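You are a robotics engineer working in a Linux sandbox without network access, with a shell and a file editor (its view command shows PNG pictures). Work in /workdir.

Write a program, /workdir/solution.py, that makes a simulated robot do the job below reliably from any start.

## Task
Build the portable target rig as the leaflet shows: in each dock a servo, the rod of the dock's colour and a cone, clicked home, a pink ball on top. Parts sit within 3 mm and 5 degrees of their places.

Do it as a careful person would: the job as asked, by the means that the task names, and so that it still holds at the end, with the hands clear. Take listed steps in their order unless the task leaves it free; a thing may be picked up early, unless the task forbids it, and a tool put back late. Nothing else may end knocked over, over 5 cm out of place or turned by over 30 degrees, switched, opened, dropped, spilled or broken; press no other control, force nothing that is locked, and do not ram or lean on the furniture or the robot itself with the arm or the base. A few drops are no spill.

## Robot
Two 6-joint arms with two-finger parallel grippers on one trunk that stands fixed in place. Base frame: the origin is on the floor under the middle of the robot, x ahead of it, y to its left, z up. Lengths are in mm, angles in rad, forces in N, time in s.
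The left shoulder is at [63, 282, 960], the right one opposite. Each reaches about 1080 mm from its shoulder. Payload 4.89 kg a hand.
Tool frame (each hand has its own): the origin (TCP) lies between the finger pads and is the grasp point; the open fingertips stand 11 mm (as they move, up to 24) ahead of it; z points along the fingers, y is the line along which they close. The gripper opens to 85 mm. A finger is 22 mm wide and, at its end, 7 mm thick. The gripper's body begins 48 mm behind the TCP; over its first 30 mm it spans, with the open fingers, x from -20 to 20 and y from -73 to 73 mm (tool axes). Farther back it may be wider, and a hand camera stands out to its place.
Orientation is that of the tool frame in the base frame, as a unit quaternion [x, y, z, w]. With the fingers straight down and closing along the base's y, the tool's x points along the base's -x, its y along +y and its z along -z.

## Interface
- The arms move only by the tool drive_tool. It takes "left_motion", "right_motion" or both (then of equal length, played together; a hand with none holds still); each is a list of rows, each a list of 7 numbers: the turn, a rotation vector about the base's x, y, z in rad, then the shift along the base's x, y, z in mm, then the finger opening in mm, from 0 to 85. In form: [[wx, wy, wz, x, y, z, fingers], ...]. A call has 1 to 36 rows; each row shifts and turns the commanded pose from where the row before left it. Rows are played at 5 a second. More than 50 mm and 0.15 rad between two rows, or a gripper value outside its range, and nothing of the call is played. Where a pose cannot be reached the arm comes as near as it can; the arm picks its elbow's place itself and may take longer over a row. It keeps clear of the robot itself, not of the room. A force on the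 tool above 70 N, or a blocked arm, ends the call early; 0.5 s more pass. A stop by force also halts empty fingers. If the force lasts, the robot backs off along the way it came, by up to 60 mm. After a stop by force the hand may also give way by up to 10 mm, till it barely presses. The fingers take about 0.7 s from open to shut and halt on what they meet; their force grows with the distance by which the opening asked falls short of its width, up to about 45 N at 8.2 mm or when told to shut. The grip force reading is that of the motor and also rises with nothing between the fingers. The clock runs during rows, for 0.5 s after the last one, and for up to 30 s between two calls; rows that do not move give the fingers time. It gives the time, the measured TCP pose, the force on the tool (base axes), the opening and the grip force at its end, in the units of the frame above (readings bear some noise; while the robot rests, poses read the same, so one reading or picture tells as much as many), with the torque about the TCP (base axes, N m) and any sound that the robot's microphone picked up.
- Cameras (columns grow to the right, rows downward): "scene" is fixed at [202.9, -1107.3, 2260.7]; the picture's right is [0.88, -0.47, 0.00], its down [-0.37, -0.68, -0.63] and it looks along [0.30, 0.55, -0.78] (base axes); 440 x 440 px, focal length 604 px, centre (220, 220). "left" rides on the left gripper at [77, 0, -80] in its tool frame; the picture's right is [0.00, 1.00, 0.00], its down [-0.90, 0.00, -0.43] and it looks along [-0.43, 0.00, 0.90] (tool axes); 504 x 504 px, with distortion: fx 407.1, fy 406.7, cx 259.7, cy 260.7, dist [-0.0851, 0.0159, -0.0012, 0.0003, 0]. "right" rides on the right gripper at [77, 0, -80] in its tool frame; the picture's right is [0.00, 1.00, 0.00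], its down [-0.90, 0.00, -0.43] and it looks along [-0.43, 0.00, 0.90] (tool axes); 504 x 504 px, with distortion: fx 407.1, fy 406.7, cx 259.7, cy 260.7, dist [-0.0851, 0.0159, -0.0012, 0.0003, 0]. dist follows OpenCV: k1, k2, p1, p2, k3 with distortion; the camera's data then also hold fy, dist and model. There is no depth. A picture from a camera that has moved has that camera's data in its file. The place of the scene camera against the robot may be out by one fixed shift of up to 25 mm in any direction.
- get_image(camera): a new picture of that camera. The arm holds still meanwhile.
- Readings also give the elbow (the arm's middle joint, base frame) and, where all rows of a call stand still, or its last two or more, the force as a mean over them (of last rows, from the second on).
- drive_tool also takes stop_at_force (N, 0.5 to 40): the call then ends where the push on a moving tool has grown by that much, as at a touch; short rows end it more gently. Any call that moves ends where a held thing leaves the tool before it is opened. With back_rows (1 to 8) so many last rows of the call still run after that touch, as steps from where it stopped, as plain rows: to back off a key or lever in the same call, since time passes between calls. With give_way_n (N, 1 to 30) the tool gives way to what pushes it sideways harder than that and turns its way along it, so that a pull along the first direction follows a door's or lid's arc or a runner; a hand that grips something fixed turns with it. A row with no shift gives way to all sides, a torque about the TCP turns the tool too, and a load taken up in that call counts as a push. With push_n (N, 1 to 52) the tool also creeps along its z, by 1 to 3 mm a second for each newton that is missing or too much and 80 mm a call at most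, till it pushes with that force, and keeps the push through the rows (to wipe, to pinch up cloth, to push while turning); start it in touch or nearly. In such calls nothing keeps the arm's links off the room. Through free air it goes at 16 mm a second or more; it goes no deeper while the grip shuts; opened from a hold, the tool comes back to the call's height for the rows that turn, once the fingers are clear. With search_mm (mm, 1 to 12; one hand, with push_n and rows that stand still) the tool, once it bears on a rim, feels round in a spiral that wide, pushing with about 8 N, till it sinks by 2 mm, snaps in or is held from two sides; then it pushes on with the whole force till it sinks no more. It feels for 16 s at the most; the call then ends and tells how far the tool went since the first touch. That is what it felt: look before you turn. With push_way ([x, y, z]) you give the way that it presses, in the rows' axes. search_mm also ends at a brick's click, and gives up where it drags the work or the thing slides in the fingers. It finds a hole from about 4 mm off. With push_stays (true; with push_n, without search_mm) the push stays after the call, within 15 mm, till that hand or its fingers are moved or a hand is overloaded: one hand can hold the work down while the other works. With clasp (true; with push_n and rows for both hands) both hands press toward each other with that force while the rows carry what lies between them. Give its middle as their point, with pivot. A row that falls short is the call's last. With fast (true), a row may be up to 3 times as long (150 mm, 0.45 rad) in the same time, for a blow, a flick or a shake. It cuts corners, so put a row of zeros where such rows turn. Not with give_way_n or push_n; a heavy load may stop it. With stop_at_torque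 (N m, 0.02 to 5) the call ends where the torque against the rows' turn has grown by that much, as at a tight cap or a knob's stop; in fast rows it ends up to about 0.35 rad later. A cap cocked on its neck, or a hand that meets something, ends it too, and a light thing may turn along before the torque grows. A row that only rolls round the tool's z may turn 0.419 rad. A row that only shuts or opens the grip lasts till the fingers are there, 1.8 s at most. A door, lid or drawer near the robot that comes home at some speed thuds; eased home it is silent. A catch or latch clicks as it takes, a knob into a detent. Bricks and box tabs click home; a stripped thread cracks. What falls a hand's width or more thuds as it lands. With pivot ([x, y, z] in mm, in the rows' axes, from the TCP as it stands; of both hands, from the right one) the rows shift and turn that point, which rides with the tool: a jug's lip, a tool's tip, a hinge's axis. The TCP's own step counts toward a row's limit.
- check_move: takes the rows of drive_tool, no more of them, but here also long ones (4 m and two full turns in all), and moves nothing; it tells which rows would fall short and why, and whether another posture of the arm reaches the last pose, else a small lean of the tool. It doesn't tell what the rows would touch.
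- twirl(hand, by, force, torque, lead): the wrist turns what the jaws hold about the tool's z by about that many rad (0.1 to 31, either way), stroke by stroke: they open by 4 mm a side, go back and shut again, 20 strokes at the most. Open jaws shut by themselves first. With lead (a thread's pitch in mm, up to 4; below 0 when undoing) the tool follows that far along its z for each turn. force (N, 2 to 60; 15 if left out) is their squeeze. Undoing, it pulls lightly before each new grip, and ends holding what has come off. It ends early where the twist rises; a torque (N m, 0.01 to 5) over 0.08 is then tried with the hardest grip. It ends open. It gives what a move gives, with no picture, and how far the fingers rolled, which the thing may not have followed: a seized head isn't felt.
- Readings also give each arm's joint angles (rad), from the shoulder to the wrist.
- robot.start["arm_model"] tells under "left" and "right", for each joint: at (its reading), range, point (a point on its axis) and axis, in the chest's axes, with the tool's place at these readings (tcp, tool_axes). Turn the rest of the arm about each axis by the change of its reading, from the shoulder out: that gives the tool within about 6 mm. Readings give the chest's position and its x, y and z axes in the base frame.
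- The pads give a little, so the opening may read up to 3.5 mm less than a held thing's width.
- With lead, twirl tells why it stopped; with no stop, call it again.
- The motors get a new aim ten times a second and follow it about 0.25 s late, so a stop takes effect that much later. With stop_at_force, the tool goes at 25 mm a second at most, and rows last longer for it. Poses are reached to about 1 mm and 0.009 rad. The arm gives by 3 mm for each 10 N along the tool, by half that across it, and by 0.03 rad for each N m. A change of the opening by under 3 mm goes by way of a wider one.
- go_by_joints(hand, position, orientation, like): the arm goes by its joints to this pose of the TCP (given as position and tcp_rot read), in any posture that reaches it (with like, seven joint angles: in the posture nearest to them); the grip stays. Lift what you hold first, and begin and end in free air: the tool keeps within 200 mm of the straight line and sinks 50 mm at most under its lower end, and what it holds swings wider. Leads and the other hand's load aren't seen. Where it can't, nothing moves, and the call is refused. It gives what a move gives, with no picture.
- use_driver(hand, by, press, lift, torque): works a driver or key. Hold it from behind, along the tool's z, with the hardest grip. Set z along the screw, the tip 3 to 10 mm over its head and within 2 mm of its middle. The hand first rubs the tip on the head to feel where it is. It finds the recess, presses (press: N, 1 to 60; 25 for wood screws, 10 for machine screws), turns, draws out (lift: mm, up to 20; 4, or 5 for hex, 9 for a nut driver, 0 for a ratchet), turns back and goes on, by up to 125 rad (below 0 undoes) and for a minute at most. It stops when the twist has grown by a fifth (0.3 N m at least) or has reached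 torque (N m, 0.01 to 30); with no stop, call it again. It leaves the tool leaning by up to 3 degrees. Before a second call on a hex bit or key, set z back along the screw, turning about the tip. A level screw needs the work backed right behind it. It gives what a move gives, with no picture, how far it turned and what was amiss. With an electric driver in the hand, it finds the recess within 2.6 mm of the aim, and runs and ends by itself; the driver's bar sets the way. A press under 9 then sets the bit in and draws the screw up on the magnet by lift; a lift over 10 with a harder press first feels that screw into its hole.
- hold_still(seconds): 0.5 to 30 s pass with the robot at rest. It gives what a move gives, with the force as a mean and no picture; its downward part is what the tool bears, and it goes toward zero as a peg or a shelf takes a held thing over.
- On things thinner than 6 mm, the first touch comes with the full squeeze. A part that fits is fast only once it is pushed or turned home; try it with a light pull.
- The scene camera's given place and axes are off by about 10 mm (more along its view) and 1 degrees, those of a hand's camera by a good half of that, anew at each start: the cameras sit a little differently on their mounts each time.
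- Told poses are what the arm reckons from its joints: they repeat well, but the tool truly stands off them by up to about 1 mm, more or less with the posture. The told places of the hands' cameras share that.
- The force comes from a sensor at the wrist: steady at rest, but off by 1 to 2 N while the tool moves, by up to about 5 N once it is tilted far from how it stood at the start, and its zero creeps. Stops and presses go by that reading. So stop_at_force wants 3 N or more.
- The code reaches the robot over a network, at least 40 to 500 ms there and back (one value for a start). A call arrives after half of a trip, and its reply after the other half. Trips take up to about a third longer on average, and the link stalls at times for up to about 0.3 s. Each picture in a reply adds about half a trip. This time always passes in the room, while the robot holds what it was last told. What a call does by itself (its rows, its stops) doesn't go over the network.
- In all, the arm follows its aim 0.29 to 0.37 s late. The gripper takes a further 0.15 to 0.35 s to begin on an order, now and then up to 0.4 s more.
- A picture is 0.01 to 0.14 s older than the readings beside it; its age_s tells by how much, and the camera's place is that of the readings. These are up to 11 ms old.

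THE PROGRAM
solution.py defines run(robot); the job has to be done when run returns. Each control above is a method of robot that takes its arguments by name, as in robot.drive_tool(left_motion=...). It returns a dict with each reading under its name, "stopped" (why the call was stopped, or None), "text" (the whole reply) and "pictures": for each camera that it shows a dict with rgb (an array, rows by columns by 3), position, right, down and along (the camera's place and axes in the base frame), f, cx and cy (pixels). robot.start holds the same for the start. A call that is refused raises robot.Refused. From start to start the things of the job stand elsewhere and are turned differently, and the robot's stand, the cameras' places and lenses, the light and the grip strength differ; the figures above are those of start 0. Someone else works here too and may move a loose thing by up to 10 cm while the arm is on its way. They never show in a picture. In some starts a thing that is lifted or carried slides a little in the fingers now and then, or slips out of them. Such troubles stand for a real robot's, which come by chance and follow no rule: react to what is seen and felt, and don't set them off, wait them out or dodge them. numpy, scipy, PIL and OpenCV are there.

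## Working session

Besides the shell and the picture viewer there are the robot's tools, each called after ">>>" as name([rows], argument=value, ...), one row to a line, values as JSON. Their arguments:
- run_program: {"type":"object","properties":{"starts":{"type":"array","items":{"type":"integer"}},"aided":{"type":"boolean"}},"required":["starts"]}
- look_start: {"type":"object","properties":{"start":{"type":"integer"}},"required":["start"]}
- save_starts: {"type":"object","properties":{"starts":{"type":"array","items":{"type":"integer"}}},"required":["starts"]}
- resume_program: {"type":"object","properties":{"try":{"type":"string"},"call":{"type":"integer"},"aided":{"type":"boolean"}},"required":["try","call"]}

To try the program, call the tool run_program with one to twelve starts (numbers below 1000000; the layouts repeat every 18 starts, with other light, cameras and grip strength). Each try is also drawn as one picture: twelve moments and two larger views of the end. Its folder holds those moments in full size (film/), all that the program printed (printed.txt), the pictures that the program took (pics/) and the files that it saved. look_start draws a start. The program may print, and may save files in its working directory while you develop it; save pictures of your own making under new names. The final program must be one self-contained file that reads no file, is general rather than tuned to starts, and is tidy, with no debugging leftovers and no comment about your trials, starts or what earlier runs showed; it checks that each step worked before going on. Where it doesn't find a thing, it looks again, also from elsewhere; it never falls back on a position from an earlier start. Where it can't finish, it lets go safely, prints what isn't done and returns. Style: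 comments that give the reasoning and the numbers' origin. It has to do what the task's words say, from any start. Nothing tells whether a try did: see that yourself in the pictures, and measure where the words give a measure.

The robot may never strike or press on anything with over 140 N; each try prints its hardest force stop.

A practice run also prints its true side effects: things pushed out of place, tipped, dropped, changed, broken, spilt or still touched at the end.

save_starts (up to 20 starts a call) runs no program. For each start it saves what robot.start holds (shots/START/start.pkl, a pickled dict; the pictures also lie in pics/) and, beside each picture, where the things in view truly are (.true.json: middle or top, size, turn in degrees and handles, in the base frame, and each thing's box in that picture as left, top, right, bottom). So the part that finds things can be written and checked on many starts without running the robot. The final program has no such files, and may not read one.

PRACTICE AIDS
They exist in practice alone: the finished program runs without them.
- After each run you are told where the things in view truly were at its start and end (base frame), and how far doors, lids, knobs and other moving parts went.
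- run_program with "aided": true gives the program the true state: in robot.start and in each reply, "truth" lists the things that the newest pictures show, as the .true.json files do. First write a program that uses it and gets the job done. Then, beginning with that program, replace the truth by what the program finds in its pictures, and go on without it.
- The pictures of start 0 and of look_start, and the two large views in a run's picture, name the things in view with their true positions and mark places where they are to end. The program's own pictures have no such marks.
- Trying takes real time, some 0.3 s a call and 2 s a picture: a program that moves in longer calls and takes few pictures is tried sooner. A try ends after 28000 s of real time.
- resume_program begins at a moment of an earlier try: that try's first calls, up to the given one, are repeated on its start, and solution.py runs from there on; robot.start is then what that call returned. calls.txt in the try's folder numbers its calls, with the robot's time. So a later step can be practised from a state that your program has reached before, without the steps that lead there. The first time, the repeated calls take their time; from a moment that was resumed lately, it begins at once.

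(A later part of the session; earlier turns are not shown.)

View /workdir/v/a.png

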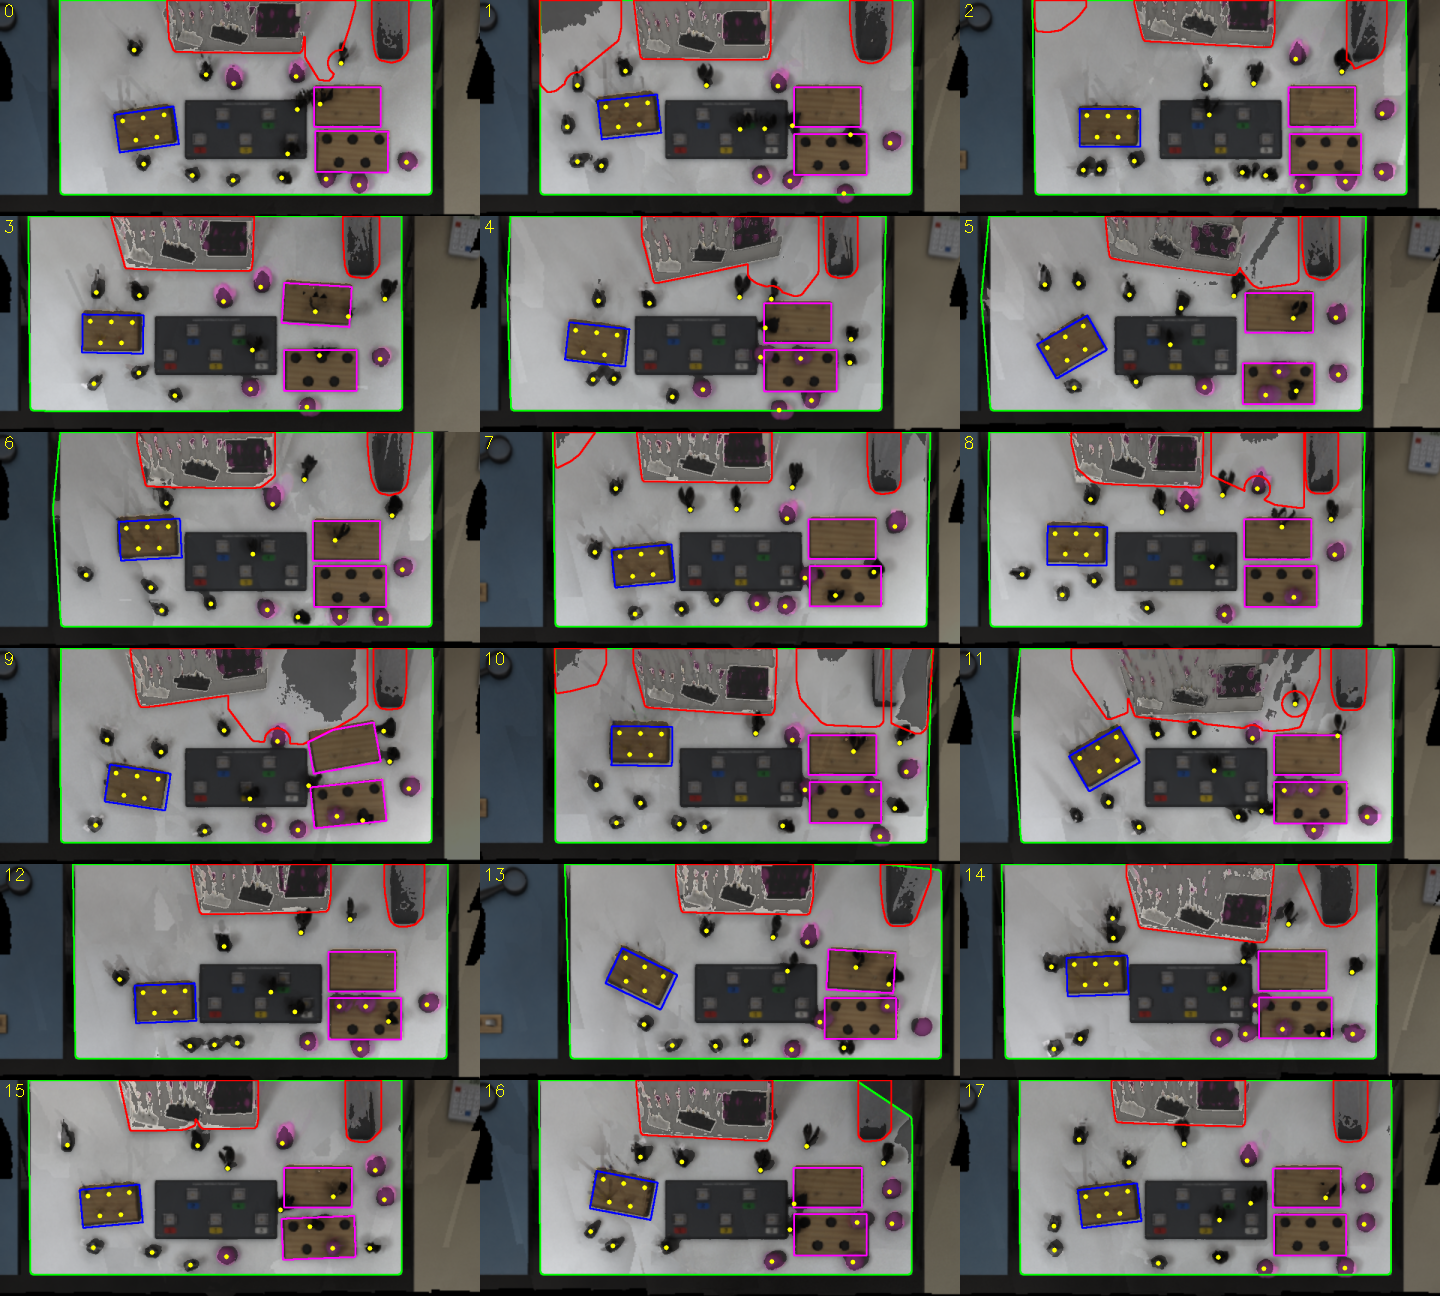

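```bash
cd /workdir && ls -la . src && cat src/10_geometry.py src/20_models.py
```

```text
.:
total 164
drwxr-xr-x  9 agent agent  4096 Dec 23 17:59 .
drwxr-xr-x 22 root  root   4096 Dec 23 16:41 ..
-rw-r--r--  1 agent agent  2839 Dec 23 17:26 ba0.py
-rw-r--r--  1 agent agent   336 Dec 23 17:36 build.py
drwxr-xr-x  2 agent agent  4096 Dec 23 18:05 cache
-rw-r--r--  1 agent agent  3561 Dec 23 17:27 cal0.pkl
-rw-r--r--  1 agent agent  2180 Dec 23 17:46 dev.py
-rw-r--r--  1 agent agent  1251 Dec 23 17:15 e1.py
-rw-r--r--  1 agent agent  1734 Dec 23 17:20 e2.py
-rw-r--r--  1 agent agent  3710 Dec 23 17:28 e3.py
-rw-r--r--  1 agent agent  1462 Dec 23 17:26 me.py
-rw-r--r--  1 agent agent  1036 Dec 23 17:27 mf.py
-rwxr-xr-x  1 agent agent    41 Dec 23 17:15 mk.sh
-rw-r--r--  1 agent agent  6030 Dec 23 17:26 mod0.py
-rw-r--r--  1 agent agent   565 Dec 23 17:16 mont.py
drwxr-xr-x  2 agent agent  4096 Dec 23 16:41 pics
drwxr-xr-x 24 agent agent  4096 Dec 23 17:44 runs
-rw-r--r--  1 agent agent   665 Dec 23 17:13 sheet.py
drwxr-xr-x 20 agent agent  4096 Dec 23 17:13 shots
-rw-r--r--  1 agent agent 44761 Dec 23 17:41 solution.py
drwxr-xr-x  2 agent agent  4096 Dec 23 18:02 src
drwxr-xr-x  3 agent agent  4096 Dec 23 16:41 start0
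-rw-r--r--  1 agent agent   627 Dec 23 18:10 t.py
-rw-r--r--  1 agent agent  1658 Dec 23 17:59 td.py
-rw-r--r--  1 agent agent   731 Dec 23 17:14 truth.py
drwxr-xr-x  2 agent agent  4096 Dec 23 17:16 v
-rw-r--r--  1 agent agent   522 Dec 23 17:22 vm.py
-rw-r--r--  1 agent agent  1507 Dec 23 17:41 x_collect.py
-rw-r--r--  1 agent agent  3065 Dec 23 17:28 xlib.py

src:
total 80
drwxr-xr-x 2 agent agent  4096 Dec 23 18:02 .
drwxr-xr-x 9 agent agent  4096 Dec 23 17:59 ..
-rw-r--r-- 1 agent agent  5625 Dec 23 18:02 10_geometry.py
-rw-r--r-- 1 agent agent  8047 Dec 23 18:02 20_models.py
-rw-r--r-- 1 agent agent 13180 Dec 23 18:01 30_vision.py
-rw-r--r-- 1 agent agent  5127 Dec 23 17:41 35_plate.py
-rw-r--r-- 1 agent agent  5980 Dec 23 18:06 37_ground.py
-rw-r--r-- 1 agent agent  9333 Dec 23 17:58 40_arm.py
-rw-r--r-- 1 agent agent  2897 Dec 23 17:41 50_hands.py
-rw-r--r-- 1 agent agent  7965 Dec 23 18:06 60_finding.py
import itertools
from collections import namedtuple
from functools import cache, cached_property

import cv2
import numpy as np
from scipy.sparse.csgraph import dijkstra
from scipy.spatial import ConvexHull
from scipy.spatial.transform import Rotation

# ---------------------------------------------------------------------------
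# Poses: 4 x 4 matrices, lengths in mm
# ---------------------------------------------------------------------------
EX, EY, EZ = np.eye(3)
rad, norm = np.radians, np.linalg.norm


def unit(v):
    return v / np.maximum(norm(v, axis=-1, keepdims=True), 1e-12)


def turn(rotvec):
    return Rotation.from_rotvec(rotvec).as_matrix()


def rotvec(R):
    return Rotation.from_matrix(R).as_rotvec()


def pose(p=(0, 0, 0), R=None):
    T = np.eye(4)
    T[:3, 3] = p
    if R is not None:
        T[:3, :3] = R
    return T


def upright(p, yaw=0.0):
    return pose(p, turn(yaw * EZ))


def inverse(T):
    return pose(-T[:3, :3].T @ T[:3, 3], T[:3, :3].T)


def apply(T, points):
    return np.asarray(points, float) @ T[:3, :3].T + T[:3, 3]


def shifted(T, by):
    return pose(T[:3, 3] + by, T[:3, :3])


def twisted(T, twist):
    """T turned by twist[:3] about its own origin and shifted by twist[3:], both in its own axes."""
    return T @ pose(twist[3:], turn(twist[:3]))


def twist_between(A, B):
    D = inverse(A) @ B
    return np.r_[rotvec(D[:3, :3]), D[:3, 3]]


def angle_between(a, b):
    return np.arctan2(norm(np.cross(a, b)), a @ b)


def swing(a, b):
    """The shortest turn that takes direction a to direction b."""
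    return turn(unit(np.cross(a, b)) * angle_between(a, b))


def heading(v):
    return np.arctan2(v[1], v[0])


def wrap(angle):
    return (angle + np.pi) % (2 * np.pi) - np.pi


# ---------------------------------------------------------------------------
# Shapes: every thing is a list of convex solids, each with a look
# ---------------------------------------------------------------------------
# Colours as the hand cameras show them, as multiples of the grey table top.
LOOKS = {
    "table": (1.0, 1.0, 1.0), "black": (0.17, 0.17, 0.17), "finger": (0.27, 0.27, 0.27),
    "plate": (0.52, 0.53, 0.56), "wall": (0.88, 0.88, 0.88), "white": (1.2, 1.2, 1.2),
    "wood": (1.18, 0.94, 0.64), "pink": (1.25, 0.47, 1.05), "red": (1.1, 0.28, 0.26),
    "blue": (0.24, 0.5, 1.05), "yellow": (1.35, 1.15, 0.22), "green": (0.26, 0.75, 0.32),
    "bracket": (1.1, 1.1, 1.12),
}


class Polytope:
    """The convex hull of some points, with its face planes and its edges."""

    def __init__(self, points, look):
        hull = ConvexHull(points)
        self.look, self.corners = look, hull.points[hull.vertices]
        self.middle = (self.corners.min(0) + self.corners.max(0)) / 2
        self.inside = self.corners.mean(0)
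        self.radius = norm(self.corners - self.middle, axis=1).max()
        self.planes = hull.equations[np.unique(hull.equations.round(4) + 0.0, axis=0, return_index=True)[1]]
        edges = [(*np.delete(simplex, k), f, g)
                 for f, simplex in enumerate(hull.simplices) for k, g in enumerate(hull.neighbors[f])
                 if f < g and hull.equations[f, :3] @ hull.equations[g, :3] < 0.99999]
        a, b, f, g = np.array(edges).T
        self.edge_from, self.edge_to = hull.points[a], hull.points[b]
        self.edge_faces = hull.equations[f], hull.equations[g]

    def depth(self, points):
        return -(points @ self.planes[:, :3].T + self.planes[:, 3]).max(1)

    def rim(self, eye):
        """Start and end points of the edges that outline the solid for an eye."""
        facing = [face[:, :3] @ eye + face[:, 3] > 0 for face in self.edge_faces]
        on_rim = facing[0] != facing[1]
        return self.edge_from[on_rim], self.edge_to[on_rim]

    def hit(self, eye, rays):
        """How far each ray goes until it enters the solid (inf where it misses)."""
        outside = self.planes[:, :3] @ eye + self.planes[:, 3]
        rate = rays @ self.planes[:, :3].T
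        t = -outside / np.where(np.abs(rate) < 1e-12, 1e-12, rate)
        enter = np.where(rate < 0, t, -np.inf).max(1)
        leave = np.where(rate >= 0, t, np.inf).min(1)
        return np.where((enter < leave) & (enter > 0), enter, np.inf)


class Sphere:
    def __init__(self, radius, look):
        self.look, self.radius = look, radius
        self.middle = self.inside = np.zeros(3)
        self.corners = radius * np.array(list(itertools.product((-1, 1), repeat=3)))

    def depth(self, points):
        return self.radius - norm(points, axis=1)

    def rim(self, eye):
        d = max(norm(eye), self.radius + 1)
        a = np.linspace(0, 2 * np.pi, 73)
        circle = np.c_[np.cos(a), np.sin(a), 0 * a] @ swing(EZ, unit(eye + 1e-6)).T
        points = eye * (self.radius / d) ** 2 + circle * self.radius * np.sqrt(1 - (self.radius / d) ** 2)
        return points[:-1], points[1:]

    def hit(self, eye, rays):
        along = -rays @ eye
        square = along ** 2 - eye @ eye + self.radius ** 2
        return np.where((square > 0) & (along > 0), along - np.sqrt(np.abs(square)), np.inf)


def box(xs, ys, zs, look):
    return Polytope(list(itertools.product(xs, ys, zs)), look)


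def lathe(profile, look, sides=32):
    """A round solid about z from (radius, height) pairs; the polygon has the circle's mean radius."""
    a = (np.arange(sides) + 0.5) * 2 * np.pi / sides
    grow = 3 / (1 + 2 * np.cos(np.pi / sides))
    return Polytope([(r * grow * np.cos(t), r * grow * np.sin(t), z) for r, z in profile for t in a], look)


def both(v):
    return -v, v


Body = namedtuple("Body", "solids T")


# ---------------------------------------------------------------------------
# The kit. Sizes were measured in close pictures; each part's origin is the
# middle of its foot (a ball's: its centre), with z along its axis.
# ---------------------------------------------------------------------------
TABLE_Z = 740.0
PLATE_HALF, PLATE_H = (94.3, 199.4), 10.0
DOCK_AT = {"red": (-35, 150), "blue": (45, 75), "yellow": (-35, 0), "green": (45, -75), "white": (-35, -150)}
DOCK_FLOOR, DOCK_RIM, LABEL_BEFORE_DOCK = 13.0, 20.3, 34.0
ROD_LENGTH = {"red": 90, "blue": 170, "yellow": 110, "green": 150, "white": 130}
SERVO_H, SOCKET_FLOOR = 83.5, 64.0
CONE_H, CONE_R, CONE_BORE = 57.6, 24.4, 17.0
BALL_R, BALL_IN_CONE = 29.0, 78.0
TRAY_H, RACK_H, RACK_FLOOR = 12.0, 22.0, 2.0


def plate_solids():
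    solids = [box(both(PLATE_HALF[0]), both(PLATE_HALF[1]), (0, PLATE_H), "plate")]
    rim = (DOCK_RIM - 0.1, DOCK_RIM)
    for colour, (x, y) in DOCK_AT.items():
        label = [(x - LABEL_BEFORE_DOCK + sx * u, y + sy * v, z) for sx in (-1, 1) for sy in (-1, 1)
                 for u, v in ((9.9, 16.1), (8.9, 18.5), (6.6, 19.5)) for z in (PLATE_H, PLATE_H + 0.1)]
        solids += [Polytope(label, colour), box((x - 16.8, x + 16.8), (y - 20.8, y + 20.8), (PLATE_H, rim[0]), "wall")]
        for s in (-1, 1):
            solids += [box((x + s * 14, x + s * 16.8), (y - 20.8, y + 20.8), rim, "white"),
                       box((x - 14, x + 14), (y + s * 18, y + s * 20.8), rim, "white")]
    return solids


def servo_solids():
    """A black case and socket, and a pale bracket that hangs on a black hub."""
    half, full = np.linspace(0, np.pi, 9), np.arange(16) * np.pi / 8
    arm = [(-10.4, 60.6), (10.4, 60.6)] + [(10.4 * np.cos(a), 38.2 - 10.4 * np.sin(a)) for a in half]
    return [box(both(17.35), both(13.4), (0, 49.6), "black"),
            lathe([(7.75, 63.4), (7.75, SERVO_H - 0.5), (7.25, SERVO_H)], "black", 24),
            box(both(23.9), both(10.4), (60.6, 63.4), "bracket"),
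            Polytope([(x, 9.8 * np.cos(a), 38.2 + 9.8 * np.sin(a)) for x in both(21.1) for a in full], "black"),
            *(Polytope([(s * x, y, z) for x in (21.1, 23.9) for y, z in arm], "bracket") for s in (-1, 1))]


def rod_solids(colour):
    top = ROD_LENGTH[colour]
    return [lathe([(3.2, 0), (4, 0.8), (4, 26.5)], "black", 16),
            lathe([(6, 26.5), (6.5, 27), (6.5, 55.9), (6, 56.4)], colour, 16),
            lathe([(4, 56.4), (4, top - 0.8), (3.2, top)], "black", 16)]


PLATE = plate_solids()
SOLIDS = {
    "servo": servo_solids(),
    "cone": [lathe([(7.75, 0), (7.75, 17.5)], "black", 24),
             lathe([(7.75, 17.5), (CONE_R, 49.8), (CONE_R, CONE_H)], "black")],
    "ball": [Sphere(BALL_R - 0.2, "pink")],
    **{colour: rod_solids(colour) for colour in ROD_LENGTH},
}

# Simpler hulls for keeping clear: a block is (half x, half y), a round is (lower radius, upper radius).
Hull = namedtuple("Hull", "form a b low high")
HULLS = {
    "servo": [Hull("block", 17.5, 13.5, 0, 50), Hull("block", 24, 10.5, 28, 63.5), Hull("round", 8, 8, 63, SERVO_H)],
    "cone": [Hull("round", 8, 8, 0, 17.5), Hull("round", 8, CONE_R, 17.5, 50), Hull("round", CONE_R, CONE_R, 50, CONE_H)],
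    "ball": [Hull("ball", BALL_R, BALL_R, -BALL_R, BALL_R)],
    **{colour: [Hull("round", 4, 4, 0, top), Hull("round", 6.5, 6.5, 26.5, 56.5)] for colour, top in ROD_LENGTH.items()},
}


def hull_distance(hull, p):
    if hull.form == "ball":
        return norm(p, axis=-1) - hull.a
    height = np.maximum(hull.low - p[..., 2], p[..., 2] - hull.high)
    if hull.form == "block":
        gaps = np.stack([np.abs(p[..., 0]) - hull.a, np.abs(p[..., 1]) - hull.b, height], -1)
    else:
        slope = (hull.b - hull.a) / (hull.high - hull.low)
        radius = hull.a + slope * (np.clip(p[..., 2], hull.low, hull.high) - hull.low)
        gaps = np.stack([(np.hypot(p[..., 0], p[..., 1]) - radius) / np.hypot(1, slope), height], -1)
    return norm(np.maximum(gaps, 0), axis=-1) + np.minimum(gaps.max(-1), 0)


def part_distance(shape, points):
    return np.min([hull_distance(hull, points) for hull in HULLS[shape]], 0)


def beads(a, b, radius, spacing):
    """Spheres (x, y, z, radius) in a row from a to b."""
    points = np.linspace(a, b, int(np.ceil(norm(np.subtract(b, a)) / spacing)) + 1)
    return np.c_[points, np.full(len(points), radius)]


# A carried part, as spheres that fill it.
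BEADS = {
    "servo": np.vstack([beads((-8, 0, 12), (8, 0, 12), 18, 20), beads((-13, 0, 36), (13, 0, 36), 16, 15),
                        beads((-15, 0, 55), (15, 0, 55), 14, 15), [(0, 0, 75, 11)]]),
    "cone": np.array([(0, 0, 7, 10), (0, 0, 22, 13), (0, 0, 36, 19)]
                     + [(14 * np.cos(a), 14 * np.sin(a), 50, 12) for a in np.arange(6) * np.pi / 3]),
    "ball": np.array([(0, 0, 0, BALL_R)]),
    **{colour: beads((0, 0, 4), (0, 0, top - 4), 7, 10) for colour, top in ROD_LENGTH.items()},
}


class Part:
    """shape is 'servo', 'cone', 'ball' or a rod's colour; dock is where it is fitted, if it is."""

    def __init__(self, shape, T, dock=None):
        self.shape, self.T, self.dock = shape, T, dock
        self.kind = "rod" if shape in ROD_LENGTH else shape
        self.name = f"{shape} rod" if self.kind == "rod" else shape

    @property
    def body(self):
        return Body(SOLIDS[self.shape], self.T)

    @property
    def middle(self):
        return apply(self.T, middle_of(self.shape))

    @property
    def corners(self):
        return apply(self.T, np.vstack([solid.corners for solid in SOLIDS[self.shape]]))

    @property
    def bounds(self):
        if self.kind == "ball":
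            return self.middle - BALL_R, self.middle + BALL_R
        return self.corners.min(0), self.corners.max(0)

    @property
    def lean(self):
        return 0.0 if self.kind == "ball" else angle_between(self.T[:3, 2], EZ)


def middle_of(shape):
    hulls = HULLS[shape]
    return EZ * (min(h.low for h in hulls) + max(h.high for h in hulls)) / 2


# ---------------------------------------------------------------------------
# The hand
# ---------------------------------------------------------------------------
FULL_GAP = 85.0
FINGERS_DOWN = np.diag([-1.0, 1.0, -1.0])
CAMERA_IN_TOOL = pose((76.7, 0, -79.7), turn(-np.arcsin(0.4307) * EY) @ turn(np.pi / 2 * EZ))


def fingertip(gap):
    """How far the tips stand ahead of the TCP: they swing on 57.5 mm links, from 11 mm (open) to 24 mm (shut)."""
    return np.sqrt(57.5 ** 2 - (gap / 2 - 5.6) ** 2) - 33


# One finger as the camera sees it, from the inner edge of its tip: pad, pad carrier and linkage.
FINGER = [box(both(11.3), (0, 7), (-38, 0), "finger"), box(both(8), (6, 15), (-40, -4), "finger"),
          Polytope([(x, y, z) for x in both(20) for y, z in ((1, -40), (8, -35), (33, -42), (48, -85), (-3, -85))],
                   "finger")]


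def finger_bodies(gap):
    return [(FINGER, upright((0, side * gap / 2, fingertip(gap)), yaw)) for side, yaw in ((1, 0), (-1, np.pi))]


def hand_spheres(gap):
    """The gripper with its camera as spheres in the tool frame."""
    y, tip = gap / 2, fingertip(gap)
    elbow = (0, 58 + 5 * gap / FULL_GAP, -72 - 14 * gap / FULL_GAP)
    finger = np.vstack(
        [beads((x, y + 3.5, tip - 3.5), (x, y + 3.5, tip - 34), 4.2, 8) for x in (-7.5, 0, 7.5)]
        + [[(x, y + v, tip - 0.7, 0.7) for x in both(10) for v in (0.7, 6.3)],
           beads((0, y + 8, tip - 12), (0, y + 9, tip - 36), 8, 9)]
        + [beads((x, y + 9, tip - 46), (x, 14, -82), 9, 12) for x in both(12)]
        + [beads((x, y + 22, tip - 50), np.add(elbow, (x, 0, 0)), 11, 12) for x in both(6)])
    trunk = np.vstack([beads((x, -16, -60), (x, 16, -60), 12, 11) for x in (-9, 0, 9)]
                      + [beads((0, -42, -88), (0, 42, -88), 24, 21), beads((0, 0, -118), (0, 0, -150), 43, 32),
                         beads((-36, 0, -88), (-36, 0, -102), 26, 14),
                         beads((38, 0, -120), (70, 0, -104), 9, 10), [(82, 0, -94, 22)]])
    return np.vstack([finger, finger * (1, -1, 1, 1), trunk])
```

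```bash
cd /workdir && cat src/30_vision.py src/35_plate.py
```

```text
# ---------------------------------------------------------------------------
# Pictures, and fitting shapes to the edges in them
# ---------------------------------------------------------------------------
class Camera:
    """What is learned about a hand camera: how it really sits, its lens's scale and its colour for the table."""

    def __init__(self):
        self.mount, self.zoom, self.grey = np.eye(4), 1.0, np.full(3, 128.0)


def chroma(colour):
    """Colour without brightness, so that shade does not change it."""
    level = np.log(np.asarray(colour) + 0.04)
    return level - level.mean(-1, keepdims=True)


HUES = ["table", "wood", "pink", "red", "blue", "yellow", "green"]
SIGNS = ["black"] + HUES[2:]


class View:
    """One picture of a hand camera."""

    def __init__(self, picture, camera, gap):
        self.camera, self.gap = camera, gap
        self.rgb = np.asarray(picture["rgb"], np.float32)
        # Lens blur mixes light, not picture values: edges lie true only with the gamma of 2.2 undone.
        self.light = cv2.GaussianBlur((self.rgb / 255) ** 2.2, (0, 0), 0.7)
        self.size = self.rgb.shape[1::-1]
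        self.told_focal = np.array([picture["f"], picture["fy"]], float)
        self.centre = np.array([picture["cx"], picture["cy"]], float)
        self.dist = np.array(picture["dist"], float)
        axes = np.array([picture[k] for k in ("right", "down", "along")], float).T
        self.told = pose(picture["position"], Rotation.from_matrix(axes).as_matrix())
        self.nudge, self.known_signs = np.eye(4), None

    @property
    def T(self):
        return self.told @ self.nudge @ self.camera.mount

    @property
    def focal(self):
        return self.told_focal * self.camera.zoom

    @property
    def tool(self):
        return self.told @ self.nudge @ inverse(CAMERA_IN_TOOL)

    @cached_property
    def colour(self):
        """The picture in multiples of the table's colour."""
        return cv2.GaussianBlur(self.rgb, (0, 0), 0.8) / self.camera.grey.astype(np.float32)

    @cached_property
    def hue(self):
        """For each pixel the index of the nearest of HUES; dark pixels have none and count as grey."""
        known = chroma([LOOKS[name] for name in HUES]).astype(np.float32)
        nearest = ((known ** 2).sum(1) - 2 * chroma(self.colour) @ known.T).argmin(2)
        return np.where(self.colour.max(2) > 0.3, nearest, 0).astype(np.uint8)

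    def mask(self, name):
        return (self.hue == HUES.index(name)).astype(np.uint8)

    def blobs(self, name, least):
        """Centres (px) of the patches of a colour that have at least so many pixels."""
        _, _, stats, centres = cv2.connectedComponentsWithStats(self.mask(name))
        return centres[1:][stats[1:, cv2.CC_STAT_AREA] >= least]

    def fingers(self):
        return [Body(solids, self.tool @ T) for solids, T in finger_bodies(self.gap)]

    def covered(self, bodies):
        """A coarse mask of the pixels that show these bodies."""
        uv = np.mgrid[0:self.size[1]:4, 0:self.size[0]:4][::-1].transpose(1, 2, 0) + 1.5
        hit = cast(self.T[:3, 3], self.rays(uv), bodies)[2].reshape(uv.shape[:2]) >= 0
        return cv2.resize(hit.astype(np.float32), self.size)

    @cached_property
    def open(self):
        """Where the picture shows the room and not the fingers."""
        return cv2.erode((self.covered(self.fingers()) < 0.1).astype(np.uint8), np.ones((9, 9)))

    def shows(self, point):
        uv = self.project(point)
        return bool(self.within(uv, 10) and self.open[int(uv[1]), int(uv[0])])

    def signs(self, plate):
        """How much each pixel looks like each of SIGNS. Black is under 40 % of what would show without it."""
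        if self.known_signs is None:
            behind = 1 - 0.4 * self.covered([Body(PLATE[:1], plate)])
            black = np.clip((0.64 - self.colour.mean(2) / behind) / 0.22, 0, 1) * (self.hue < 2)
            self.known_signs = np.dstack([black] + [self.mask(name) for name in SIGNS[1:]]).astype(np.float16)
        return self.known_signs

    def pixels(self, q):
        """Pixels of points given in the camera's frame; points far outside the lens's field stay outside."""
        xy = q[..., :2] / np.maximum(q[..., 2:], 1e-3)
        x, y = xy[..., 0], xy[..., 1]
        r2 = np.minimum(x * x + y * y, 1.5)
        k1, k2, p1, p2, k3 = self.dist
        radial = 1 + r2 * (k1 + r2 * (k2 + r2 * k3))
        xc, yc = np.clip(x, -1, 1), np.clip(y, -1, 1)
        bent = np.stack([x * radial + 2 * p1 * xc * yc + p2 * (r2 + 2 * xc * xc),
                         y * radial + p1 * (r2 + 2 * yc * yc) + 2 * p2 * xc * yc], -1)
        return bent * self.focal + self.centre

    def project(self, points):
        return self.pixels(apply(inverse(self.T), points))

    def rays(self, uv):
        """Unit directions in the base frame through pixels."""
        K = np.array([[self.focal[0], 0, self.centre[0]], [0, self.focal[1], self.centre[1]], [0, 0, 1]])
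        xy = cv2.undistortPoints(np.asarray(uv, float).reshape(-1, 1, 2), K, self.dist).reshape(-1, 2)
        return unit(np.c_[xy, np.ones(len(xy))]) @ self.T[:3, :3].T

    def on_plane(self, uv, z):
        eye, rays = self.T[:3, 3], self.rays(uv)
        return eye + rays * ((z - eye[2]) / np.minimum(rays[:, 2], -0.05))[:, None]

    def within(self, uv, border=0):
        return ((uv >= border) & (uv <= np.array(self.size) - 1 - border)).all(-1)

    def sample(self, image, uv):
        count = uv.size // 2
        grid = np.resize(uv.astype(np.float32), (count // 1000 + 1, min(count + 1, 1000), 2))
        out = cv2.remap(image, grid, None, cv2.INTER_LINEAR, borderMode=cv2.BORDER_REPLICATE)
        return out.reshape((-1,) + image.shape[2:])[:count].reshape(uv.shape[:-1] + image.shape[2:])


def cast(eye, rays, bodies):
    """For each ray the distance to the first solid, that solid's colour and the index of its body."""
    depth, owner = np.full(len(rays), np.inf), np.full(len(rays), -1)
    colour = np.tile(LOOKS["table"], (len(rays), 1))
    for index, body in enumerate(bodies):
        own_eye, own_rays = (eye - body.T[:3, 3]) @ body.T[:3, :3], rays @ body.T[:3, :3]
        for solid in body.solids:
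            to = solid.middle - own_eye
            near = np.flatnonzero(to @ to - np.maximum(own_rays @ to, 0) ** 2 < solid.radius ** 2)
            if len(near):
                t = solid.hit(own_eye, own_rays[near])
                first = t < depth[near]
                depth[near[first]], owner[near[first]] = t[first], index
                colour[near[first]] = LOOKS[solid.look]
    return depth, colour, owner


Outline = namedtuple("Outline", "points normals weights contrast solid")


def outline(view, body, others, spacing=3.0):
    """Points of a body (own frame) where the picture should show an edge, with the colour step there."""
    to_camera = inverse(view.T) @ body.T
    eye = inverse(to_camera)[:3, 3]
    parts = []
    for index, solid in enumerate(body.solids):
        a, b = solid.rim(eye)
        ahead = np.minimum(apply(to_camera, a)[:, 2], apply(to_camera, b)[:, 2]) > 20
        a, b = a[ahead], b[ahead]
        length = norm(view.pixels(apply(to_camera, b)) - view.pixels(apply(to_camera, a)), axis=1)
        count = np.clip(np.ceil(length / spacing), 1, 60).astype(int)
        edge = np.repeat(np.arange(len(a)), count)
        share = (np.arange(len(edge)) - np.repeat(np.cumsum(count) - count, count) + 0.5) / count[edge]
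        points = a[edge] + (b - a)[edge] * share[:, None]
        parts.append((points, unit(b - a)[edge], np.minimum(length / count / spacing, 2)[edge],
                      np.tile(solid.inside, (len(edge), 1)), np.tile(LOOKS[solid.look], (len(edge), 1)),
                      np.full(len(edge), index)))
    points, tangent, weights, inside, colour, index = (np.concatenate(c) for c in zip(*parts))
    uv = view.pixels(apply(to_camera, points))
    along = unit(view.pixels(apply(to_camera, points + 0.1 * tangent)) - uv)
    normals = along[:, ::-1] * (1, -1)
    inward = view.pixels(apply(to_camera, points + 0.01 * (inside - points))) - uv
    normals *= -np.sign((normals * inward).sum(1))[:, None]
    seen = np.flatnonzero(view.within(uv, 4) & (weights > 0.05))
    if not len(seen):
        return Outline(points[:0], normals[:0], weights[:0], colour[:0], index[:0])
    # Two rays on each side of an edge tell whether it is hidden and what lies behind it.
    probes = uv[seen] + np.array([-2.0, -0.4, 0.4, 2.5])[:, None, None] * normals[seen]
    depth, shown, owner = cast(view.T[:3, 3], view.rays(probes), [body] + list(others))
    depth, shown, owner = depth.reshape(4, -1), shown.reshape(4, -1, 3), owner.reshape(4, -1)
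    distance = norm(points[seen] - eye, axis=1)
    contrast = colour[seen] - shown[2]
    good = ((owner[:2] == 0).all(0) & (norm(shown[1] - colour[seen], axis=1) < 0.01)
            & ((depth[2:] > distance - 4) | (owner[2:] == 0)).all(0)
            & (norm(contrast, axis=1) > 0.45) & (norm(shown[3] - colour[seen], axis=1) > 0.3))
    seen = seen[good]
    return Outline(points[seen], normals[seen], weights[seen], unit(contrast[good]), index[seen])


def find_edges(view, uv, normals, contrast, reach):
    """Along each normal: the offset (px) of the best edge with the expected colour step, and its strength."""
    steps = np.arange(-reach - 2, reach + 2.01, 0.5)
    profile = view.sample(view.light, uv[:, None] + steps[:, None] * normals[:, None])
    # Ratios choose the edge, so that black on the dark plate counts as much as the plate on the table.
    ratio = (np.log(profile ** (1 / 2.2) + 0.05) * contrast[:, None]).sum(2)
    drop = (ratio[:, :-4] - ratio[:, 4:])[:, 2:-2]
    best = (drop * (1 - 0.5 * (steps[4:-4] / reach) ** 2)).argmax(1)
    rows = np.arange(len(uv))
    # Differences place it: their peak lies on the edge, whatever the blur.
    level = (profile * contrast[:, None]).sum(2)
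    slope = level[:, :-2] - level[:, 2:]
    window = best[:, None] + np.arange(1, 6)
    peak = window[rows, slope[rows[:, None], window].argmax(1)]
    left, mid, right = (slope[rows, peak + k] for k in (-1, 0, 1))
    fine = np.clip(0.5 * (right - left) / np.maximum(2 * mid - left - right, 1e-6), -1, 1)
    return steps[peak + 1] + 0.5 * fine, drop[rows, best]


def pixel_jacobian(view, T, points, normals):
    """How a twist of a body at T moves its points along the normals in the picture."""
    to_camera = inverse(view.T) @ T
    uv = view.pixels(apply(to_camera, points))
    by_shift = np.stack([((view.pixels(apply(to_camera, points + 0.01 * e)) - uv) * normals).sum(1)
                         for e in np.eye(3)], 1) / 0.01
    return np.c_[np.cross(points, by_shift), by_shift]


def edge_terms(view, body, line, reach):
    """Edge offsets, their weights, their derivatives by a twist of the body, and the share found in place."""
    uv = view.project(apply(body.T, line.points))
    offset, strength = find_edges(view, uv, line.normals, line.contrast, reach)
    sure = np.clip((strength - 0.06) / 0.12, 0, 1)
    weights = line.weights * sure / (1 + (offset / (0.15 * reach + 0.1)) ** 2)
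    hits = line.weights @ (sure * (np.abs(offset) < 1.3))
    return offset, weights, pixel_jacobian(view, body.T, line.points, line.normals), hits


def carry(T):
    """The matrix that turns a small twist of a frame into the twist of a frame that lies at T in it."""
    R, (x, y, z) = T[:3, :3], T[:3, 3]
    return np.block([[R.T, np.zeros((3, 3))], [-R.T @ np.array([[0, -z, y], [z, 0, -x], [-y, x, 0]]), R.T]])


# A told camera place is off by about 0.4 mm and 1.5 mrad, differently in each posture.
POSE_NOISE = np.r_[[0.0015] * 3, [0.4] * 3]
# Edge samples 3 px apart share their errors, so each counts as if it were 1 px off.
EDGE_NOISE = 1.0
Fit = namedtuple("Fit", "T quality length sigma")


def fit(solids, start, spread, views, others=(), reaches=(8, 5, 3, 3, 2), pose_noise=POSE_NOISE):
    """Fit a body's pose to the edges in some views. spread: how far each twist component may be from start."""
    T, prior = start, np.diag(1 / np.square(spread))
    H, found, length = prior, 0.0, 0.0
    for round_, reach in enumerate(reaches):
        if round_ % 2 == 0:
            lines = [outline(v, Body(solids, T), list(others) + v.fingers()) for v in views]
        H, g, found, length = prior.copy(), prior @ twist_between(T, start), 0.0, 0.0
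        for view, line in zip(views, lines):
            if len(line.points) < 4:
                continue
            offset, weights, J, hits = edge_terms(view, Body(solids, T), line, reach)
            A, b = (J.T * weights) @ J / EDGE_NOISE ** 2, (J.T * weights) @ offset / EDGE_NOISE ** 2
            # However many edges a view has, it cannot place the body better than its own pose is known.
            C = carry(inverse(view.T) @ T) * pose_noise
            damp = np.linalg.inv(np.eye(6) + A @ C @ C.T)
            H, g = H + damp @ A, g + damp @ b
            found, length = found + hits, length + line.weights.sum()
        T = twisted(T, np.linalg.solve(H, g))
    return Fit(T, found / max(length, 1), length, np.sqrt(np.abs(np.diag(np.linalg.inv(H)))))


# ---------------------------------------------------------------------------
# The plate: finding it, and calibrating the cameras on it
# ---------------------------------------------------------------------------
LABELS = {colour: np.array([x - LABEL_BEFORE_DOCK, y, PLATE_H]) for colour, (x, y) in DOCK_AT.items() if colour in HUES}


def table_colour(views):
    """Of the nearly grey things in the work area, plate and parts are darker than the table, and few are paler."""
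    area = np.mgrid[620:1050:6, -550:550:6, TABLE_Z:TABLE_Z + 1].reshape(3, -1).T
    colours = []
    for view in views:
        uv = view.project(area)
        colours.append(view.sample(view.rgb, uv[view.within(uv, 30)]))
    colours = np.vstack(colours)
    colours = colours[norm(chroma(colours), axis=1) < 0.27]
    low, high = np.percentile(colours[:, 1], (50, 80))
    return np.median(colours[(colours[:, 1] >= low) & (colours[:, 1] <= high)], axis=0)


def find_plate(views):
    """The plate's rough pose from its coloured labels, or None: any two propose one, and most sightings win."""
    seen = {colour: np.vstack([np.zeros((0, 3))] + [view.on_plane(uv, TABLE_Z + PLATE_H) for view in views
                                                    for uv in view.blobs(colour, 40)]) for colour in LABELS}
    best, best_score = None, 2.5
    for a, b in itertools.combinations(LABELS, 2):
        for p, q in itertools.product(seen[a], seen[b]):
            if abs(norm(q - p) - norm(LABELS[b] - LABELS[a])) < 12:
                R = turn((heading(q - p) - heading(LABELS[b] - LABELS[a])) * EZ)
                T = pose((p + q) / 2 - R @ (LABELS[a] + LABELS[b]) / 2, R)
                nearness = [np.exp(-(norm(seen[c] - apply(T, LABELS[c]), axis=1) / 8) ** 2) for c in LABELS]
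                score = sum(n.max(initial=0) + 0.05 * n.sum() for n in nearness)
                if score > best_score:
                    best, best_score = T, score
    return best


def label_terms(view, plate, reach):
    """Like edge_terms, for the centres of the labels: these tell a pose that is still far off."""
    points, offsets = [], []
    for colour, at in LABELS.items():
        uv = view.project(apply(plate, at))
        away = view.blobs(colour, 40) - uv
        if len(away) and view.within(uv, 10):
            points.append(at)
            offsets.append(away[norm(away, axis=1).argmin()])
    offsets = np.reshape(offsets, (-1, 2))
    weights = np.repeat(0.25 / (1 + (norm(offsets, axis=1) / (0.3 * reach)) ** 4), 2)
    points, normals = np.repeat(np.reshape(points, (-1, 3)), 2, axis=0), np.tile(np.eye(2), (len(offsets), 1))
    return points, normals, offsets.ravel(), weights, pixel_jacobian(view, plate, points, normals)


def calibrate(views, plate):
    """Adjust the cameras' mounts and lenses, each view's pose and the plate together; return the plate's Fit.

    The plate lies flat on the table. Mounts are off by about 6 mm and 0.6 degrees, lenses by under 1 %."""
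    cameras = list(dict.fromkeys(view.camera for view in views))
    first_view = 6 + 7 * len(cameras)
    spread = np.r_[1e-5, 1e-5, 1, 100, 100, 0.01, np.tile([0.01] * 3 + [6] * 3 + [0.01], len(cameras)),
                   np.tile(POSE_NOISE, len(views))]
    for reach in (100, 50, 25, 15, 8, 6, 4, 3, 3, 2, 2):
        state = np.r_[np.zeros(6),
                      np.ravel([np.r_[twist_between(np.eye(4), c.mount), c.zoom - 1] for c in cameras]),
                      np.ravel([twist_between(np.eye(4), view.nudge) for view in views])]
        H, g, found, length = np.diag(spread ** -2.0), -state / spread ** 2, 0.0, 0.0
        for index, view in enumerate(views):
            if reach > 10:
                points, normals, offset, weights, J = label_terms(view, plate, reach)
            else:
                line = outline(view, Body(PLATE, plate), view.fingers(), spacing=5)
                if len(line.points) < 4:
                    continue
                points, normals = line.points, line.normals
                offset, weights, J, hits = edge_terms(view, Body(PLATE, plate), line, reach)
                found, length = found + hits, length + line.weights.sum()
            A = np.zeros((len(offset), len(spread)))
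            own, lens = first_view + 6 * index, 6 + 7 * cameras.index(view.camera)
            A[:, :6] = J
            A[:, lens:lens + 6] = -J @ carry(inverse(view.T) @ plate)
            A[:, lens + 6] = ((view.project(apply(plate, points)) - view.centre) * normals).sum(1)
            A[:, own:own + 6] = -J @ carry(inverse(view.told @ view.nudge) @ plate)
            H, g = H + (A.T * weights) @ A, g + (A.T * weights) @ offset
        step = np.linalg.solve(H, g)
        plate = twisted(plate, step[:6])
        for camera, change in zip(cameras, step[6:first_view].reshape(-1, 7)):
            camera.mount, camera.zoom = twisted(camera.mount, change[:6]), camera.zoom + change[6]
        for view, change in zip(views, step[first_view:].reshape(-1, 6)):
            view.nudge = twisted(view.nudge, change)
    return Fit(plate, found / max(length, 1), length, np.sqrt(np.diag(np.linalg.inv(H)))[:6])
```

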